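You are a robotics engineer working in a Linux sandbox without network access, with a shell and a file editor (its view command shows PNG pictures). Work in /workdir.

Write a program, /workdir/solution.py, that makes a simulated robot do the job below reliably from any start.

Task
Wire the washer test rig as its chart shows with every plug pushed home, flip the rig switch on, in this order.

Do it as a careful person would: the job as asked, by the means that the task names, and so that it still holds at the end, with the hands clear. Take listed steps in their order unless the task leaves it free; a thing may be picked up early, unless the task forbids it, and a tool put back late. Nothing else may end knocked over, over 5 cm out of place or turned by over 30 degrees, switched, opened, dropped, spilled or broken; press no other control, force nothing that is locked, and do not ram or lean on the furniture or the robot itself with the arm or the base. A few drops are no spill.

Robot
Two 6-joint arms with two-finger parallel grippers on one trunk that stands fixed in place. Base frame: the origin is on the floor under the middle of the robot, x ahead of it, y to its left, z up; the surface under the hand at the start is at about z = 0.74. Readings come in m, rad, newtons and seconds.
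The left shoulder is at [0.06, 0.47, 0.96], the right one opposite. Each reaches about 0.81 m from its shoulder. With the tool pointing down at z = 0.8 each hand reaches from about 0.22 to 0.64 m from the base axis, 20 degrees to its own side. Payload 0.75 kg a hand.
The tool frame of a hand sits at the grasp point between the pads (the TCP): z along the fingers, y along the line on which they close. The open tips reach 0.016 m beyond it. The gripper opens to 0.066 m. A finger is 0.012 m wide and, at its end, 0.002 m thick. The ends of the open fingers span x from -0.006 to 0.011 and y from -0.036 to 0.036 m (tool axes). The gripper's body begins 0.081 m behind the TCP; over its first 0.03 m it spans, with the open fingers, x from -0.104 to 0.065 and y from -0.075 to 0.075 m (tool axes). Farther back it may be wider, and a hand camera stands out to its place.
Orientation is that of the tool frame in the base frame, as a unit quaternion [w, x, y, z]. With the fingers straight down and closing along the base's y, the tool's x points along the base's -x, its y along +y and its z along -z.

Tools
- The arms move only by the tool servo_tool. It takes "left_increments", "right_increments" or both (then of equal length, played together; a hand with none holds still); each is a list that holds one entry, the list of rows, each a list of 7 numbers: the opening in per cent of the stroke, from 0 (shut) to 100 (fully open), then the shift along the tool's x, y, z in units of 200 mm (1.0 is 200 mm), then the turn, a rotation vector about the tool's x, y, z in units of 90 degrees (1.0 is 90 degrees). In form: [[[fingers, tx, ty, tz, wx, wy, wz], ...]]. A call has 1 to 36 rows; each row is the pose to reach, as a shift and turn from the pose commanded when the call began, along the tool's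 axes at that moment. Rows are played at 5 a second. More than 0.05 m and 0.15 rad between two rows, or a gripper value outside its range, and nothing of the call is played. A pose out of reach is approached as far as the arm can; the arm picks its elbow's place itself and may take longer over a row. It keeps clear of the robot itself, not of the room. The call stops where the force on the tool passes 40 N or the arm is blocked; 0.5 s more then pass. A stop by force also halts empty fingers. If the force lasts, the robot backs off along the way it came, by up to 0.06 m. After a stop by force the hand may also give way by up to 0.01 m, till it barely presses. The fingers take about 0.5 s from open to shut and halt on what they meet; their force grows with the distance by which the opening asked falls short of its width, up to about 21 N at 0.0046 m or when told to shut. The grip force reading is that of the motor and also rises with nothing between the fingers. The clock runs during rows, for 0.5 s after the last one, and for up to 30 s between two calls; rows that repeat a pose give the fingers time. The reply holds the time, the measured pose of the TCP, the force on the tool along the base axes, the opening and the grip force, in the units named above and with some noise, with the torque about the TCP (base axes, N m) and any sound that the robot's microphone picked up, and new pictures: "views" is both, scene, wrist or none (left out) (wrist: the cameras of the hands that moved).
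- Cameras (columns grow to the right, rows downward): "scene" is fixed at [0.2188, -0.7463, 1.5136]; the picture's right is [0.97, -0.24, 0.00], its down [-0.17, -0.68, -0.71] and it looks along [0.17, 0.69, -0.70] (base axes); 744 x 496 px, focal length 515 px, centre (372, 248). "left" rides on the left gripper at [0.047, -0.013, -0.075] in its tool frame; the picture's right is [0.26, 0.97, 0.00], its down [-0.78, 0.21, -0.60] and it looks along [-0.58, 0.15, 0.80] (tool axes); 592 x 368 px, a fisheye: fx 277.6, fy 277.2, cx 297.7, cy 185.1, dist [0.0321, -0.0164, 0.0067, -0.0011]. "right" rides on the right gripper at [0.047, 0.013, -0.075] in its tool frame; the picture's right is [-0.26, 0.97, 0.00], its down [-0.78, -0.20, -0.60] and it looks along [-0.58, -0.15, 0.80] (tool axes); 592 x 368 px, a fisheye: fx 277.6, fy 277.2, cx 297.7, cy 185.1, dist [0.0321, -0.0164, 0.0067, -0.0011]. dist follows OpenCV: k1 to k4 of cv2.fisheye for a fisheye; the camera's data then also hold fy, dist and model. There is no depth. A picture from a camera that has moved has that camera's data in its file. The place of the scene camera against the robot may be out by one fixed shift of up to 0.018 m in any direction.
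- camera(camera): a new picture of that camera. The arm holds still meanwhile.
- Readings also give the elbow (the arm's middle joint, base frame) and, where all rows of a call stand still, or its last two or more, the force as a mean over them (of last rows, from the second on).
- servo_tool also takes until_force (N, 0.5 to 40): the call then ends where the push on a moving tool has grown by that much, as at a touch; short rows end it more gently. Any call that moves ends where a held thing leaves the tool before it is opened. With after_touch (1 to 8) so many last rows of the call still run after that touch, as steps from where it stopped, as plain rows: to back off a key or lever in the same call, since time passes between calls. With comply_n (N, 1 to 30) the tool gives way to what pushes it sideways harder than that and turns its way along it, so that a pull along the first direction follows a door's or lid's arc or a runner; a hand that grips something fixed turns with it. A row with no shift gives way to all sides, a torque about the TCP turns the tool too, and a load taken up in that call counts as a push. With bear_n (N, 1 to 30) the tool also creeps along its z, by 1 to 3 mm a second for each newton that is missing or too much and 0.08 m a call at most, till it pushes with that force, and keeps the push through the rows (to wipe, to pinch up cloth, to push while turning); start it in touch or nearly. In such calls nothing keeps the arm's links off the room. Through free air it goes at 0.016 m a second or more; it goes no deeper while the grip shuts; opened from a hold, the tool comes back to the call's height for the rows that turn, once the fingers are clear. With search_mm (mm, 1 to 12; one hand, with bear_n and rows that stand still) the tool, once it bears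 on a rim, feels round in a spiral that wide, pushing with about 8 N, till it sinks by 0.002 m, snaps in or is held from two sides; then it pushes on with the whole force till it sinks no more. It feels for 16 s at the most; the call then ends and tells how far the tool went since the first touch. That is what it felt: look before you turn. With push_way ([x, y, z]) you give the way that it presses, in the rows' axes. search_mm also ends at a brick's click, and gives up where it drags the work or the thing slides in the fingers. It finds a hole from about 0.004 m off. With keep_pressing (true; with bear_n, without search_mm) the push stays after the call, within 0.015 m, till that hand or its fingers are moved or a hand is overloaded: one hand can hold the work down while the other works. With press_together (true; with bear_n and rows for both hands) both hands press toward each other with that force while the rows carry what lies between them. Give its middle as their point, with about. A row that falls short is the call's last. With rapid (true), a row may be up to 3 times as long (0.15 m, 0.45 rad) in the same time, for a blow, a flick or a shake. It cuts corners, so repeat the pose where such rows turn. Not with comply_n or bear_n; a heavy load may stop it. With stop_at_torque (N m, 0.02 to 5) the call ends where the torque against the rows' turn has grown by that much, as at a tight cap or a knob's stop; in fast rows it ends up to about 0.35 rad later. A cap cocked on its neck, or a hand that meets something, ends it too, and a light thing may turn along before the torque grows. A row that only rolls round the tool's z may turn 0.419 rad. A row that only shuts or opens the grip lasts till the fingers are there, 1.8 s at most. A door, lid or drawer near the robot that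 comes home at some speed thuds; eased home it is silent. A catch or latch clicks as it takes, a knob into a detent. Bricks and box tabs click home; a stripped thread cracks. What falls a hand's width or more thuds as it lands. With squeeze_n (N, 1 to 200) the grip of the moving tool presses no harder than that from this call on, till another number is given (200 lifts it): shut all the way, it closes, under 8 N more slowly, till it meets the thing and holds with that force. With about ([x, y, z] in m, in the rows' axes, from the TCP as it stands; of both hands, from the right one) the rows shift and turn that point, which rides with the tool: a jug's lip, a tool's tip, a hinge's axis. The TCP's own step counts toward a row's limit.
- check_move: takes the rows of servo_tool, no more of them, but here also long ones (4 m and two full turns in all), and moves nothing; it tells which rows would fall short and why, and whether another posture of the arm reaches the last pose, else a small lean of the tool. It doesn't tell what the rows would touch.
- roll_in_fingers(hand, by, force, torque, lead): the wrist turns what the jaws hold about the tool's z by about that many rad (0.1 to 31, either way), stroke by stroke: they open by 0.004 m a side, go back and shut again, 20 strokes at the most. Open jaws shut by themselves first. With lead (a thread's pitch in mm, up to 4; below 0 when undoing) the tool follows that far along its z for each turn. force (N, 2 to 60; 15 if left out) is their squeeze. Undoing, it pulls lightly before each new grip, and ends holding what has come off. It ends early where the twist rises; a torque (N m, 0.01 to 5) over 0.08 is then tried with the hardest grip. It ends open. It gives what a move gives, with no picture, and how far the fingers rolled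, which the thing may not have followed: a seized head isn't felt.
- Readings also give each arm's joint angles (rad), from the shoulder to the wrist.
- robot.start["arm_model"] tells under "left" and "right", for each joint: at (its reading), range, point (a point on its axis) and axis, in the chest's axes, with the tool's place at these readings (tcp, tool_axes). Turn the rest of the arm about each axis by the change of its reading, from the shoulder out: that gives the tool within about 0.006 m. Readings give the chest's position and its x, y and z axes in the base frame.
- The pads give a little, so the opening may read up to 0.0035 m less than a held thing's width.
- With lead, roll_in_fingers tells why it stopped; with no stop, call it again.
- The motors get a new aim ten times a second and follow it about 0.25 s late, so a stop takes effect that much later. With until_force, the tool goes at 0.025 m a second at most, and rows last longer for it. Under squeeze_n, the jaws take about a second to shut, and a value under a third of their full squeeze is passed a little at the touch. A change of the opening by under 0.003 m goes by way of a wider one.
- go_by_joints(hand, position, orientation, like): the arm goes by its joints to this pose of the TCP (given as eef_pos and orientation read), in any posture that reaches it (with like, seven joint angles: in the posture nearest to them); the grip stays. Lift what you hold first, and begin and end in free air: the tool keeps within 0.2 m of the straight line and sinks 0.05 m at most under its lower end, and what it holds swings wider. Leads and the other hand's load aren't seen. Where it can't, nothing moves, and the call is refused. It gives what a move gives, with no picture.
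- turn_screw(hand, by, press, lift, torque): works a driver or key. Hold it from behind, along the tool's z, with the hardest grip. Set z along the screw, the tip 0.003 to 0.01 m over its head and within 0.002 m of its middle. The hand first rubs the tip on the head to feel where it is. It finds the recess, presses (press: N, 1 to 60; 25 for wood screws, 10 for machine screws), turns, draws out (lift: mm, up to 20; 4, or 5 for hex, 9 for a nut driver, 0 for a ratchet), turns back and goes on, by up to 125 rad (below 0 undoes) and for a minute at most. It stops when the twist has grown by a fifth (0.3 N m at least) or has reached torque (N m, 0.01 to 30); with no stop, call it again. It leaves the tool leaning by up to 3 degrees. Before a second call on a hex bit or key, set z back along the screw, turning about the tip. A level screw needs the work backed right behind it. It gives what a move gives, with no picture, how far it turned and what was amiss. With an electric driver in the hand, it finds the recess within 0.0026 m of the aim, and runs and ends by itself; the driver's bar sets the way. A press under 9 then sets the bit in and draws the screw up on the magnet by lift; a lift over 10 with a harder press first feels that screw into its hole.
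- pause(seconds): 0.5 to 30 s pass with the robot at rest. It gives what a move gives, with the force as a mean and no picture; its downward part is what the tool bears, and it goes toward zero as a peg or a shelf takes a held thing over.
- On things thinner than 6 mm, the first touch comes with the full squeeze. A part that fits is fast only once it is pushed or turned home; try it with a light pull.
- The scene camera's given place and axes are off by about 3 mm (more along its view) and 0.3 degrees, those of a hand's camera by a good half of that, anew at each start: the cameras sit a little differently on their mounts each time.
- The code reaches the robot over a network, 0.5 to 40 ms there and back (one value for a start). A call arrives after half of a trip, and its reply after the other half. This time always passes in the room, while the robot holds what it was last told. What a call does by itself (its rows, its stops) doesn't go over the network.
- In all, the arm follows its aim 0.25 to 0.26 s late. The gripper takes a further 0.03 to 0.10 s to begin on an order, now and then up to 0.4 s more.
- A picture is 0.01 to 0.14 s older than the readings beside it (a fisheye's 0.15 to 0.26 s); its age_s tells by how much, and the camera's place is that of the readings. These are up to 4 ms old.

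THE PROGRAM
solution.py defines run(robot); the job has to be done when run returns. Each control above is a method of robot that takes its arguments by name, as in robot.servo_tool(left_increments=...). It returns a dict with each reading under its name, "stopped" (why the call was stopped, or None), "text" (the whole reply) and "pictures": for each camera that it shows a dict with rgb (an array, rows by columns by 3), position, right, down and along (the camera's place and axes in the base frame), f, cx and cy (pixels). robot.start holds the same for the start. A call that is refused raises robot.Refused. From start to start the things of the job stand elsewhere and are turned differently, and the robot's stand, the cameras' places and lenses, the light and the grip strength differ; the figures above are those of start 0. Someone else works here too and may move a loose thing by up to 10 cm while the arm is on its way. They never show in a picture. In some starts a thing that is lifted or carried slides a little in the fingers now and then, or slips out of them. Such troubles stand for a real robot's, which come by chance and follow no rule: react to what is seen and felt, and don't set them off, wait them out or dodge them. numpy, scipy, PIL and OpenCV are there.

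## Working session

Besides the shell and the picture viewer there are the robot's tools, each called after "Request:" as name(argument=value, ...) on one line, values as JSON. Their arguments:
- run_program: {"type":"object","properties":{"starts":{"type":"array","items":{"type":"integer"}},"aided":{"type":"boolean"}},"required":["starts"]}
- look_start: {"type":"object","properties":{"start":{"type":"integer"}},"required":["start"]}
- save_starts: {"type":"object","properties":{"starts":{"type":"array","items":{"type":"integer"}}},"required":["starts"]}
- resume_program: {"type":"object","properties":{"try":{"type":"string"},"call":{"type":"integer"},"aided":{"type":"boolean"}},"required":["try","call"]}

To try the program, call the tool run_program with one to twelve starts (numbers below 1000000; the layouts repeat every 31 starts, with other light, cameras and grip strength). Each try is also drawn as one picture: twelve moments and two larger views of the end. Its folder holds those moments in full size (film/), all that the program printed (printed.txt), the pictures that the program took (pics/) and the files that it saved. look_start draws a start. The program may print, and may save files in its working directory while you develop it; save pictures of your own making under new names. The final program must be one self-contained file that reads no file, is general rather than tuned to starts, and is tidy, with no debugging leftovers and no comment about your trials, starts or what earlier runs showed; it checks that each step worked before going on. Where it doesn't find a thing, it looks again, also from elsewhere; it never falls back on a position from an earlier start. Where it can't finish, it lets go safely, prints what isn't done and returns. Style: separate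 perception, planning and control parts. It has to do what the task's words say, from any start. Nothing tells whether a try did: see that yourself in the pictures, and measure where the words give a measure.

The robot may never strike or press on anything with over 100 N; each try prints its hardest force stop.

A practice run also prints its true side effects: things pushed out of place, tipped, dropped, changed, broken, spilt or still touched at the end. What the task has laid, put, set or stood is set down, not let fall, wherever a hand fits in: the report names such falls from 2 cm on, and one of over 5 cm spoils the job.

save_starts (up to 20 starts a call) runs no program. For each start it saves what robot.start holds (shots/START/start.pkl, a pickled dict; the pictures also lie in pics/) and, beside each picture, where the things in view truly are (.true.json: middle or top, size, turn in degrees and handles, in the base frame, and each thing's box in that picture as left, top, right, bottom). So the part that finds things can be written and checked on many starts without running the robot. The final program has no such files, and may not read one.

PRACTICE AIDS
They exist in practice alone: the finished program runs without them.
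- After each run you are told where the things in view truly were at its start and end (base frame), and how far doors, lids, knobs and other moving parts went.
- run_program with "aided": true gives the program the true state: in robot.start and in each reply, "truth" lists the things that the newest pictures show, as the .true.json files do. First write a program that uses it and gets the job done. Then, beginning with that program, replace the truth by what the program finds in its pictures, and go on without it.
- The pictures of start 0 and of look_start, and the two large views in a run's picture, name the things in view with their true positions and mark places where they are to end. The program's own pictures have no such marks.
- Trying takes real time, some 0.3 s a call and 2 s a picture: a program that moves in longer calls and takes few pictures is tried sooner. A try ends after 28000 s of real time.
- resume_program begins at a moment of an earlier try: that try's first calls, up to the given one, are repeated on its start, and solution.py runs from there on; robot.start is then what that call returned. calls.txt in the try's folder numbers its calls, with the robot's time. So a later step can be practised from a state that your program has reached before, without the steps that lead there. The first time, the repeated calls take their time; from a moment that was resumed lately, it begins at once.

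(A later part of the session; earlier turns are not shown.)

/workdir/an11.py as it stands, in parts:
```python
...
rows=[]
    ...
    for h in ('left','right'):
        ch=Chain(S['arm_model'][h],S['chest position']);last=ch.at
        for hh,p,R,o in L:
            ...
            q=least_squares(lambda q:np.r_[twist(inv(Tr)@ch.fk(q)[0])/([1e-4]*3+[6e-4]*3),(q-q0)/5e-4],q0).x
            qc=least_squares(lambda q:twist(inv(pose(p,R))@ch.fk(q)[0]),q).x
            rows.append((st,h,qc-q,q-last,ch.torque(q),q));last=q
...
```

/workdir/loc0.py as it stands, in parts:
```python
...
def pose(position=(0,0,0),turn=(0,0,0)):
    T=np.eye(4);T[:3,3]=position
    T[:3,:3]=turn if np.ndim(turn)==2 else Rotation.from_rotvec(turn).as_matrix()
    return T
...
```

View /workdir/v/m.png

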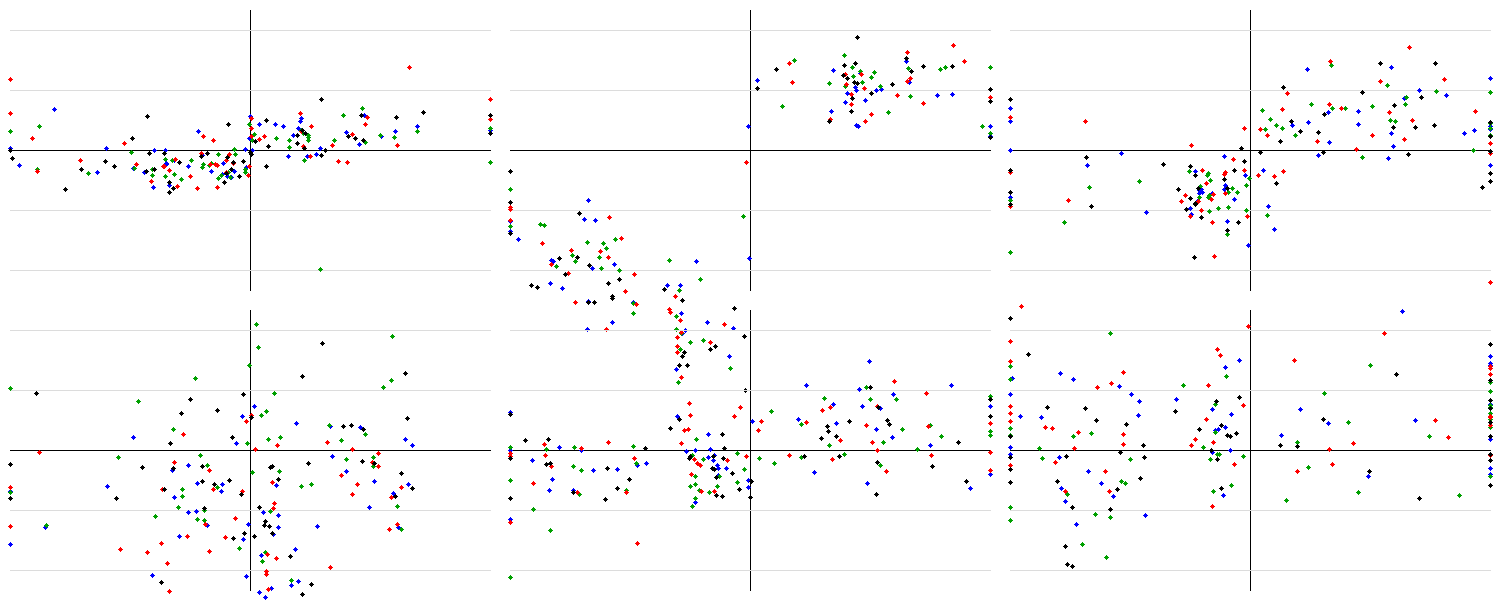

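```bash
cd /workdir; cat >> an11.py <<'E'
print()
for r in rows[:25]+rows[-25:]: print(r[0],r[1][0],'lead',(r[2]*1000).round(0),'dq',(r[3]*1000).round(0),'q',r[5].round(2))
E
python3 an11.py | tail -50; cat an5.py; python3 an5.py | head -70
```

```text
2 l lead [  0. -15.  -3. -13.   6.   6.] dq [-403. -386.  742.  -71. -508. -382.] q [ 0.47 -0.27  2.09 -0.07  1.18  0.49]
2 l lead [ 3. 15. -7. -7. -5.  8.] dq [ 494.  260.  -43. -602. -329.  866.] q [ 0.97 -0.01  2.05 -0.67  0.85  1.36]
2 l lead [ 0.  8. -0. -8. -6.  2.] dq [ 118.  428. -638. -125.  197.   52.] q [ 1.08  0.42  1.41 -0.8   1.05  1.41]
2 l lead [ 4.  8. -3.  6. -0. -4.] dq [ 81. 193.  23. -13. -91. 198.] q [ 1.16  0.61  1.43 -0.81  0.96  1.61]
2 l lead [ -2. -25.   3.   4.  -2.  -6.] dq [-126. -194.  440.  135. -363. -314.] q [ 1.04  0.42  1.87 -0.68  0.6   1.29]
2 l lead [ 6.  2.  7. -3. -4. 14.] dq [ 190.  480. -692. -103.  547.  560.] q [ 1.23  0.9   1.18 -0.78  1.14  1.85]
2 l lead [ -6. -37.   9.   2. -12.  -8.] dq [-161. -122.  328. -195. -486. -227.] q [ 1.07  0.77  1.51 -0.97  0.66  1.62]
2 l lead [ -3.   4. -10.   4.   5.  -8.] dq [-102.   -3.  -99.   77.   80.  -44.] q [ 0.97  0.77  1.41 -0.9   0.74  1.58]
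2 l lead [ -2. -29.  -1.   1.  -2.  -9.] dq [-139.  -70.  115.  270.  -61. -307.] q [ 0.83  0.7   1.52 -0.63  0.68  1.27]
2 l lead [ -0. -27. -16.   4.   8. -11.] dq [   5. -114.   -3.  185.  140. -174.] q [ 0.83  0.59  1.52 -0.44  0.82  1.1 ]
2 l lead [ -1. -18.   4.   1.  -5.  -4.] dq [ 64.  -2. 181. -22.  -3. 458.] q [ 0.89  0.58  1.7  -0.46  0.81  1.56]
2 l lead [  5. -19.   3.   7.  -9.  -6.] dq [  86. -226.  236.    8.  -90. -248.] q [ 0.98  0.36  1.94 -0.46  0.72  1.31]
2 l lead [-3. 12. -1. -6. -4.  4.] dq [-384.   13. -213.  264.  107. -602.] q [ 0.6   0.37  1.72 -0.19  0.83  0.71]
2 l lead [ -2.  13.  -9. -11.  -3.   7.] dq [-44. 184. -88.  47. -55. -63.] q [ 0.55  0.56  1.64 -0.14  0.78  0.65]
2 l lead [ -4. -30.  10. -18.  -3.   8.] dq [-176. -271.  283.   19.  -53. -184.] q [ 0.38  0.28  1.92 -0.13  0.72  0.46]
2 l lead [ -5.   9.  -7. -10.   0.   4.] dq [-30. 163. -79.  22. -65. -40.] q [ 0.35  0.45  1.84 -0.1   0.66  0.42]
2 l lead [  0. -29.   6. -17.   5.  12.] dq [-239. -230.  181.   75.    3. -294.] q [ 0.11  0.22  2.02 -0.03  0.66  0.13]
2 l lead [ -3.   4.  -7. -24.  -1.  15.] dq [ -7. 182. -84.  16. -59. -17.] q [ 0.1   0.4   1.94 -0.01  0.6   0.11]
2 l lead [  3. -22.  -1. -22.   7.  12.] dq [ -85. -332.  231.   81.  187. -396.] q [ 0.02  0.07  2.17  0.07  0.79 -0.29]
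2 l lead [  2.  10.  -6. -21.  -2.  16.] dq [ 218.  211.  -41. -163. -173.  858.] q [ 0.23  0.28  2.13 -0.09  0.62  0.57]
2 l lead [  3. -19.   5. -12.   3.   6.] dq [ 243. -328.   97.   -2.  211.  -31.] q [ 0.48 -0.05  2.22 -0.1   0.83  0.54]
2 l lead [  4.   9.  -7. -13.  -0.  13.] dq [  56.  313.  -63.   47. -280. -316.] q [ 0.53  0.26  2.16 -0.05  0.55  0.23]
2 l lead [ -1. -20.  -8.  -6.   7.  -3.] dq [  97. -262.  -26. -237.  217.  590.] q [ 0.63  0.    2.14 -0.29  0.76  0.81]
2 l lead [ -0. -12. -12.  -5.   7.  -1.] dq [-159. -276.  -37.  207.  418. -318.] q [ 0.47 -0.28  2.1  -0.08  1.18  0.5 ]
2 r lead [  0. -14.   4. -12.  -0.  -1.] dq [-596. -699. 1229.  -74. -687. -567.] q [ 0.47 -0.27  2.08 -0.07  1.19  0.5 ]
22 l lead [-7. -4. -0. -8.  1. -5.] dq [-308. -419.  123.  243.  347. -470.] q [ 0.48 -0.28  2.09 -0.08  1.19  0.5 ]
22 r lead [-2. -9. -0. -5. -1. -0.] dq [-241. -434.  695.  -80. -414. -216.] q [ 0.47 -0.28  2.09 -0.08  1.19  0.5 ]
22 r lead [ 6. 13. -5. -8. -2.  8.] dq [ 490.  269.  -43. -594. -339.  860.] q [ 0.96 -0.01  2.05 -0.67  0.85  1.36]
22 r lead [-0. 10. -3.  1. -7.  1.] dq [ 125.  439. -656. -132.  210.   50.] q [ 1.09  0.43  1.39 -0.81  1.06  1.41]
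22 r lead [ 1. 11. -6.  9. -1. -4.] dq [  78.  178.   44.  -10. -100.  199.] q [ 1.17  0.61  1.43 -0.82  0.96  1.61]
22 r lead [ -1. -33.  14.   4.  -8.   5.] dq [-71. -65. 218. 170.   1. 122.] q [ 1.1   0.54  1.65 -0.65  0.96  1.73]
22 r lead [ 3.  6. -4.  9. -7. -6.] dq [  88.  169.  -90. -356. -295.  -47.] q [ 1.18  0.71  1.56 -1.    0.67  1.68]
22 r lead [-1.  5. -1.  4. -3.  1.] dq [ -81.  133. -273.  155.  303.   80.] q [ 1.1   0.84  1.29 -0.85  0.97  1.76]
22 r lead [ -3. -40.  10.   2.  -6.  -7.] dq [-159.   -8.   56.  -30. -220. -222.] q [ 0.95  0.84  1.34 -0.88  0.75  1.54]
22 r lead [ -7. -36.   6.  13.  -3. -19.] dq [-133. -105.  124.  258.  -62. -295.] q [ 0.81  0.73  1.47 -0.62  0.69  1.24]
22 r lead [ -0. -34.  -2.   3.  -1.  -5.] dq [   0. -112.   -9.  189.  149. -182.] q [ 0.81  0.62  1.46 -0.43  0.84  1.06]
22 r lead [  1. -25.   2.  12.  -2. -16.] dq [   9. -113.  407.   87. -333. -307.] q [ 0.82  0.51  1.87 -0.34  0.5   0.75]
22 r lead [  2. -23.   5.   6.  -2.  -6.] dq [ 164. -143.   69. -114.  213.  558.] q [ 0.98  0.36  1.94 -0.46  0.72  1.31]
22 r lead [-1. 13. -9. -6.  4.  2.] dq [-396.   44. -265.  270.  129. -616.] q [ 0.59  0.41  1.67 -0.19  0.85  0.7 ]
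22 r lead [ -4.  19. -18.  -3.   0.  -2.] dq [-39. 178. -93.  38. -43. -55.] q [ 0.55  0.59  1.58 -0.15  0.8   0.64]
22 r lead [ -4. -25.   9. -10.  -8.   1.] dq [-173. -269.  285.   16.  -56. -177.] q [ 0.38  0.32  1.86 -0.13  0.75  0.46]
22 r lead [ -3.  12.  -6. -13.  -1.   4.] dq [-30. 162. -85.  33. -61. -47.] q [ 0.35  0.48  1.78 -0.1   0.69  0.42]
22 r lead [ -3. -25.  10. -18.  -5.   7.] dq [-227. -229.  187.   68.    2. -274.] q [ 0.12  0.25  1.97 -0.03  0.69  0.14]
22 r lead [ -2.  11. -11. -14.  -3.   9.] dq [-11. 175. -81.   7. -59. -17.] q [ 0.11  0.42  1.89 -0.02  0.63  0.13]
22 r lead [ -2. -23.   4. -15.   5.  13.] dq [ -27. -354.  276.  -27.  167.  245.] q [ 0.08  0.07  2.16 -0.05  0.8   0.37]
22 r lead [  8.   9.  -3. -24.  -5.  22.] dq [ 119.  203.  -27.   87. -201. -456.] q [ 0.2   0.27  2.13  0.04  0.59 -0.09]
22 r lead [  6. -18.   3.  -7.   4.  12.] dq [ 288. -318.   85. -142.  233.  637.] q [ 0.49 -0.04  2.22 -0.1   0.83  0.55]
22 r lead [-1. 14. -7. -3.  0.  2.] dq [ 119.  338. -119. -127. -175.  582.] q [ 0.61  0.29  2.1  -0.23  0.65  1.13]
22 r lead [  5. -18.  -0.  -6.   2.  -1.] dq [  28. -287.   18.  -59.  119. -307.] q [ 0.64  0.01  2.12 -0.29  0.77  0.83]
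22 r lead [  6. -11. -12.  -2.   6.   7.] dq [-170. -284.  -19.  208.  410. -338.] q [ 0.47 -0.28  2.1  -0.08  1.18  0.49]
from glob0 import *
from kin0 import fk,ik,J,quat
S,L=pickle.load(open('runs/005_start1/log.pkl','rb'))
M=marks();F=front(M)
v=View(L[1][3]['pictures']['left']);T=search(v,M,F)[0];E=T@inv(v.read)
q0=ik('left',L[1][1],L[1][2],[.8,.5,1.2,-.5,1,1],S)
Tt=pose(L[1][3]['left_eef_pos'],quat(L[1][3]['left_orientation']));mount=inv(Tt)@v.read
for k,(h,p,R,o) in enumerate(L[1:]):
    v=View(o['pictures'][h]);r=locate(v,E@v.read,np.diag([.004]*3+[.02]*3)**2,M)
    c=ik(h,p,R,q0,S);q=np.array(o[h+'_joint angles'])[J];Tr=v.read@inv(mount);Tt=inv(E)@r[0]@inv(mount)
    j=max(k-1,0)//18
    if j in (0,1,2,4) and (k-1)%18<17 or k==0: print(k,'c',np.round((c-q0)[j]*1000),'q-q0',np.round((q-q0)*1000),'read',(Tr[:3,3]-L[1][1])*1000,'true-read',(Tt-Tr)[:3,3]*1000,np.degrees(twist(Tt@inv(Tr))[3:]))
0 c 0.0 q-q0 [ -2. -14.  -3.   0.  -1.   6.] read [ 1.5 -0.9  6.6] true-read [0.04 0.01 0.08] [-0.    0.03 -0.  ]
1 c 8.0 q-q0 [  6. -12.  -1.  -2.   1.   7.] read [-1.38 -3.25  6.03] true-read [ 0.01  0.23 -0.05] [ 0.06 -0.    0.01]
2 c 16.0 q-q0 [ 15. -12.  -1.   3.   2.  -3.] read [-4.89 -5.2   5.31] true-read [0.83 0.11 0.34] [-0.05 -0.11  0.15]
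3 c 12.0 q-q0 [ 13. -12.  -1.   3.   2.  -1.] read [-4.78 -5.13  5.25] true-read [ 0.28  0.24 -0.16] [0.06 0.06 0.04]
4 c 8.0 q-q0 [ 10. -12.  -1.   3.   1.  -1.] read [-2.83 -3.99  5.01] true-read [0.15 0.24 0.08] [0.03 0.09 0.04]
5 c 4.0 q-q0 [  4. -10.  -1.   0.  -3.   1.] read [-1.11 -3.05  5.02] true-read [0.14 0.32 0.1 ] [0.05 0.07 0.04]
6 c 0.0 q-q0 [  3. -10.  -1.  -4.  -3.   7.] read [-0.14 -2.26  5.1 ] true-read [-0.02  0.17 -0.11] [0.02 0.04 0.03]
7 c -4.0 q-q0 [ -2. -10.  -1.  -4.  -3.   7.] read [ 1.63 -0.62  4.65] true-read [-0.01  0.2   0.45] [0.06 0.11 0.06]
8 c -8.0 q-q0 [ -4. -10.  -1.  -5.   4.   7.] read [2.37 1.26 4.86] true-read [-0.03  0.37  0.04] [ 0.07 -0.02  0.03]
9 c -12.0 q-q0 [ -8. -10.  -1.  -4.   4.   6.] read [3.84 2.84 4.79] true-read [0.16 0.08 0.31] [0.03 0.06 0.05]
10 c -16.0 q-q0 [-13. -10.  -1.  -4.   4.   4.] read [5.79 4.49 4.89] true-read [0.05 0.14 0.28] [0.04 0.08 0.05]
11 c -12.0 q-q0 [-15. -10.  -1.  -4.   2.   4.] read [5.78 4.59 4.78] true-read [0.05 0.1  0.28] [0.04 0.1  0.05]
12 c -8.0 q-q0 [-9. -8. -1. -5.  4.  4.] read [4.14 3.04 4.69] true-read [0.   0.14 0.18] [0.04 0.1  0.06]
13 c -4.0 q-q0 [-6. -8. -1. -5.  4.  6.] read [2.88 1.94 4.51] true-read [0.33 0.72 0.06] [0.04 0.02 0.09]
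14 c 0.0 q-q0 [-1. -8. -1. -5.  4.  6.] read [1.22 0.48 4.2 ] true-read [0.02 0.3  0.14] [0.04 0.01 0.02]
15 c 4.0 q-q0 [ 3. -8. -1. -5.  4.  6.] read [-0.62 -1.23  4.19] true-read [0.23 0.45 0.04] [0.05 0.04 0.04]
16 c 8.0 q-q0 [ 8. -8. -1. -5.  4.  7.] read [-2.17 -2.68  4.09] true-read [ 0.24  0.47 -0.01] [0.06 0.04 0.05]
17 c 12.0 q-q0 [10. -8. -1. -5.  4.  7.] read [-2.75 -3.48  4.29] true-read [ 0.    0.39 -0.2 ] [0.05 0.09 0.02]
19 c 14.0 q-q0 [ 1.  0. -1. -4.  2.  4.] read [-0.31 -0.34 -0.27] true-read [-0.06  0.22  0.53] [-0.08 -0.12 -0.02]
20 c 28.0 q-q0 [ 1. 14. -1. -2.  2.  4.] read [-0.93  0.78 -6.88] true-read [ 0.04  0.97 -0.16] [0.01 0.01 0.06]
21 c 21.0 q-q0 [ 1. 14. -1. -2.  2.  4.] read [-0.84  0.8  -6.99] true-read [-0.07  0.99 -0.29] [ 0.02 -0.02  0.06]
22 c 14.0 q-q0 [ 1. 16. -1.  7.  2. -3.] read [-1.59  1.   -7.91] true-read [ 0.06  1.16 -0.09] [ 0.01 -0.12  0.06]
23 c 7.0 q-q0 [-1. 14. -1.  7.  2. -5.] read [-1.22  1.26 -7.86] true-read [-0.01  1.2  -0.17] [ 0.01 -0.18  0.05]
24 c 0.0 q-q0 [-1. 14. -3.  1.  4. -1.] read [-0.52  1.36 -7.13] true-read [-0.12  1.22 -0.21] [ 0.01 -0.14  0.06]
25 c -7.0 q-q0 [-1. 14. -3.  1.  6.  1.] read [-0.64  1.72 -6.8 ] true-read [ 0.16  1.05 -0.11] [ 0.04 -0.11  0.05]
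26 c -14.0 q-q0 [-1. 13. -3.  3.  1. -1.] read [-0.48  0.62 -6.24] true-read [ 0.02  1.02 -0.02] [ 0.02 -0.07  0.05]
27 c -21.0 q-q0 [-1.  7. -3. -2.  1.  2.] read [ 0.51  0.11 -3.07] true-read [-0.1   0.85  0.09] [0.05 0.01 0.04]
28 c -28.0 q-q0 [-1.  0. -3.  3.  2. -3.] read [-0.21 -0.05 -0.58] true-read [0.43 0.46 0.48] [0.05 0.04 0.03]
29 c -21.0 q-q0 [-1.  0. -3.  1.  2. -1.] read [ 0.02 -0.22 -0.08] true-read [0.37 0.5  0.46] [0.04 0.05 0.04]
30 c -14.0 q-q0 [-1.  0. -3.  7.  2. -3.] read [-0.35 -0.2  -0.17] true-read [0.29 0.47 0.23] [ 0.04 -0.05  0.04]
31 c -7.0 q-q0 [-1.  0. -3.  1.  2.  2.] read [ 0.42 -0.41  0.57] true-read [0.03 0.5  0.08] [0.02 0.   0.05]
32 c 0.0 q-q0 [-1.  0. -3.  3.  2. -6.] read [-0.04 -0.4   0.23] true-read [0.63 0.49 0.57] [-0.04 -0.07  0.1 ]
33 c 7.0 q-q0 [-1.  0. -3.  3.  1. -5.] read [-0.07 -0.64  0.17] true-read [0.45 0.54 0.41] [-0.01  0.03  0.06]
34 c 14.0 q-q0 [-1.  0. -3. -4.  1.  6.] read [ 0.83 -0.9   0.82] true-read [0.04 0.72 0.07] [0.03 0.11 0.06]
35 c 21.0 q-q0 [-1.  7. -3. -2.  1.  6.] read [ 0.06 -0.08 -3.05] true-read [ 0.16  0.8  -0.1 ] [ 0.03 -0.01 -0.01]
37 c 14.0 q-q0 [-1.  7.  2. -2.  4.  6.] read [-0.95  2.16 -4.81] true-read [0.24 0.84 0.08] [ 0.01 -0.03  0.04]
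38 c 28.0 q-q0 [ -1.   7.  14.   8.   2. -12.] read [-3.91  5.62 -9.38] true-read [0.06 1.18 0.29] [ 0.01 -0.08  0.05]
39 c 21.0 q-q0 [-1.  7. 16.  5.  1. -6.] read [-3.79  5.42 -9.22] true-read [0.02 1.17 0.19] [ 0.02 -0.03  0.06]
40 c 14.0 q-q0 [-1.  7. 16.  5.  1. -6.] read [-3.69  5.32 -9.12] true-read [0.01 1.21 0.19] [ 0.02 -0.05  0.05]
41 c 7.0 q-q0 [-1.  7. 13.  0.  1.  1.] read [-2.75  4.45 -7.9 ] true-read [0.03 1.1  0.11] [ 0.03 -0.07  0.07]
42 c 0.0 q-q0 [-1.  7.  0.  3.  1. -6.] read [-0.81  0.81 -4.49] true-read [0.03 1.11 0.21] [ 0.03 -0.02  0.04]
43 c -7.0 q-q0 [-1.  7. -5. -2. -1.  4.] read [ 0.51 -0.47 -2.68] true-read [0.19 0.72 0.26] [ 0.04 -0.12  0.01]
44 c -14.0 q-q0 [ -1.   7. -14.   0.   2.   2.] read [ 2.01 -2.47  0.32] true-read [-0.74  0.84 -0.77] [ 0.19  0.29 -0.08]
45 c -21.0 q-q0 [ -1.   7. -19.   0.   4.   2.] read [ 2.97 -3.85  2.21] true-read [ 0.23  0.55 -0.06] [0.05 0.02 0.03]
46 c -28.0 q-q0 [ -1.   7. -28.   7.   6.  -6.] read [ 3.82 -5.66  4.09] true-read [-0.02  0.24 -0.29] [ 0.09 -0.03 -0.01]
47 c -21.0 q-q0 [ -1.   7. -28.   3.   4.   1.] read [ 3.92 -6.31  4.16] true-read [0.26 0.57 0.09] [0.05 0.01 0.02]
48 c -14.0 q-q0 [ -1.   7. -22.   8.   8.  -5.] read [ 2.56 -4.03  2.18] true-read [0.41 0.32 0.31] [ 0.01 -0.04 -0.01]
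49 c -7.0 q-q0 [ -1.   6. -17.   3.   8.   2.] read [ 2.13 -2.78  1.33] true-read [0.34 0.14 0.26] [-0.02 -0.06  0.03]
50 c 0.0 q-q0 [ -1.   6. -10.   3.   6.  -3.] read [ 1.   -1.07 -0.95] true-read [0.16 0.77 0.19] [ 0.01 -0.02  0.07]
51 c 7.0 q-q0 [-1.  6.  2.  0.  2.  2.] read [-0.59  1.63 -3.77] true-read [0.08 0.59 0.07] [0.02 0.   0.05]
52 c 14.0 q-q0 [-1.  6.  7.  3.  2.  1.] read [-1.75  3.14 -5.96] true-read [-0.18  0.93  0.13] [-0.   -0.08  0.08]
53 c 21.0 q-q0 [-1.  6.  9.  7.  6. -3.] read [-2.46  4.17 -6.58] true-read [-0.17  1.01  0.07] [ 0.02 -0.09  0.08]
73 c 14.0 q-q0 [ 1.  4. -5.  5. 16. -5.] read [-0.13  2.29 -1.55] true-read [-0.05 -0.3   0.01] [-0.16  0.07 -0.17]
74 c 28.0 q-q0 [ 1.  4. -5.  3. 32. -1.] read [ 0.29  5.42 -1.  ] true-read [0.16 0.23 0.17] [ 0.05 -0.01  0.08]
75 c 21.0 q-q0 [ 1.  4. -5. -2. 23.  2.] read [ 0.85  3.82 -0.61] true-read [0.05 0.38 0.11] [0.04 0.01 0.06]
76 c 14.0 q-q0 [ 1.  4. -5. -2. 23.  2.] read [ 0.85  3.71 -0.51] true-read [0.06 0.42 0.09] [0.05 0.02 0.07]
77 c 7.0 q-q0 [ 1.  4. -5.  5. 16. -3.] read [-0.04  2.04 -1.37] true-read [0.13 0.71 0.26] [ 0.03 -0.01  0.07]
78 c 0.0 q-q0 [ 1.  4. -5.  3.  9. -1.] read [ 0.17  0.7  -0.9 ] true-read [-0.02  0.57 -0.02] [ 0.06 -0.01  0.04]
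79 c -7.0 q-q0 [  1.   4.  -7.  10.   4. -10.] read [-0.64 -0.76 -1.55] true-read [-0.15  0.93 -0.22] [ 0.03 -0.13  0.07]
80 c -14.0 q-q0 [  1.   4.  -7.   8.  -3. -10.] read [-0.42 -1.9  -1.34] true-read [-0.03  0.65 -0.08] [ 0.02 -0.06  0.05]
81 c -21.0 q-q0 [  1.   4.  -7.   1. -17.  -1.] read [ 0.05 -5.21 -0.93] true-read [-0.15  0.9  -0.18] [ 0.04 -0.04  0.04]
82 c -28.0 q-q0 [  1.   4.  -7.   1. -17.  -1.] read [ 0.05 -5.32 -0.82] true-read [-0.14  0.96 -0.24] [ 0.04 -0.04  0.04]
83 c -21.0 q-q0 [  1.   4.  -7.   1. -17.  -1.] read [ 0.05 -5.33 -0.81] true-read [-0.14  0.91 -0.2 ] [ 0.04 -0.03  0.04]
84 c -14.0 q-q0 [ 1.  4. -7.  8. -8. -8.] read [-0.72 -3.56 -1.51] true-read [-0.26  0.41 -0.35] [ 0.11 -0.05 -0.26]
85 c -7.0 q-q0 [ 1.  4. -7.  7. -8. -5.] read [-0.38 -3.19 -1.04] true-read [ 0.12  0.7  -0.06] [ 0.02 -0.03  0.03]
86 c 0.0 q-q0 [ 1.  4. -7.  5.  2. -5.] read [-0.01 -0.91 -0.91] true-read [0.04 0.45 0.05] [ 0.02 -0.04  0.06]
87 c 7.0 q-q0 [ 1.  4. -7.  5.  4. -5.] read [-0.01 -0.81 -0.89] true-read [0.07 0.42 0.06] [ 0.02 -0.04  0.06]
88 c 14.0 q-q0 [ 1.  4. -7.  5. 15. -5.] read [ 0.24  1.15 -0.76] true-read [0.15 0.63 0.29] [0.03 0.01 0.04]
89 c 21.0 q-q0 [ 1.  4. -7.  3. 27. -3.] read [ 0.28  3.43 -0.27] true-read [0.34 0.64 0.17] [0.03 0.01 0.08]
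```

```bash
cd /workdir; python3 - <<'E'
s=open('an11.py').read().split('print()\n')[0]
s=s.replace("last=ch.at","last=ch.at;Dd=pose(ch.T[:3,3],np.diag([-1.,1,-1]))@inv(ch.T)").replace("inv(pose(p,R))","inv(Dd@pose(p,R))")
open('an11.py','w').write(s)
E
python3 an11.py | sed 's/np.float64//g'
```

```text
0 1 71 mean 2.9 sd 2.8 [2.87 0.  ] res 2.8 tq 0.0 0.0 [(2.7), (3.3), (1.5), (3.1), (3.9), (3.3), (2.2), (3.5)]
0 -1 99 mean -2.1 sd 2.8 [-2.07  0.  ] res 2.8 tq 0.0 0.0 [(-2.0), (-2.0), (-3.4), (-1.9), (-1.1), (-1.4), (-2.5), (-2.5)]
1 1 79 mean 12.5 sd 4.0 [23.5  -1.78] res 3.4 tq 2.96 8.2 [(10.4), (11.2), (11.5), (15.8), (12.7), (14.0), (12.2), (12.2)]
1 -1 105 mean -21.3 sd 7.1 [-0.65 -3.89] res 4.2 tq 2.96 8.2 [(-22.5), (-19.9), (-21.2), (-19.7), (-18.1), (-23.7), (-22.7), (-23.3)]
2 1 93 mean 4.1 sd 5.7 [-17.62   7.41] res 5.4 tq 2.34 3.61 [(2.1), (4.9), (4.1), (4.8), (2.6), (5.3), (3.6), (5.2)]
2 -1 85 mean -8.2 sd 5.6 [-22.77   4.97] res 5.3 tq 2.34 3.61 [(-6.4), (-7.5), (-9.4), (-10.9), (-9.3), (-7.7), (-6.7), (-8.1)]
3 1 94 mean -5.1 sd 6.3 [-6.9 21.4] res 6.0 tq -0.02 0.34 [(-2.9), (-9.9), (2.2), (-7.1), (-4.9), (-10.7), (-3.4), (-3.2)]
3 -1 73 mean -9.8 sd 6.1 [-9.65 -0.65] res 6.1 tq -0.02 0.34 [(-6.8), (-14.4), (-4.8), (-11.8), (-10.3), (-13.4), (-8.0), (-6.4)]
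4 1 73 mean -7.1 sd 5.6 [ -4.47 -48.89] res 4.8 tq -0.1 0.13 [(-5.1), (-6.4), (-7.6), (-5.3), (-9.3), (-6.6), (-8.1), (-8.7)]
4 -1 107 mean -12.3 sd 4.6 [-10.71 -27.52] res 4.4 tq -0.1 0.13 [(-9.7), (-13.1), (-14.1), (-13.9), (-13.3), (-10.4), (-12.6), (-10.9)]
5 1 63 mean 11.6 sd 6.9 [   11.8  19247.28] res 6.7 tq -0.0 0.0 [(7.7), (17.8), (7.9), (13.0), (10.4), (14.2), (11.1), (10.1)]
5 -1 124 mean 4.8 sd 6.9 [    4.98 33808.15] res 6.4 tq -0.0 0.0 [(1.8), (9.5), (-1.7), (7.8), (4.8), (9.9), (3.9), (2.1)]
```

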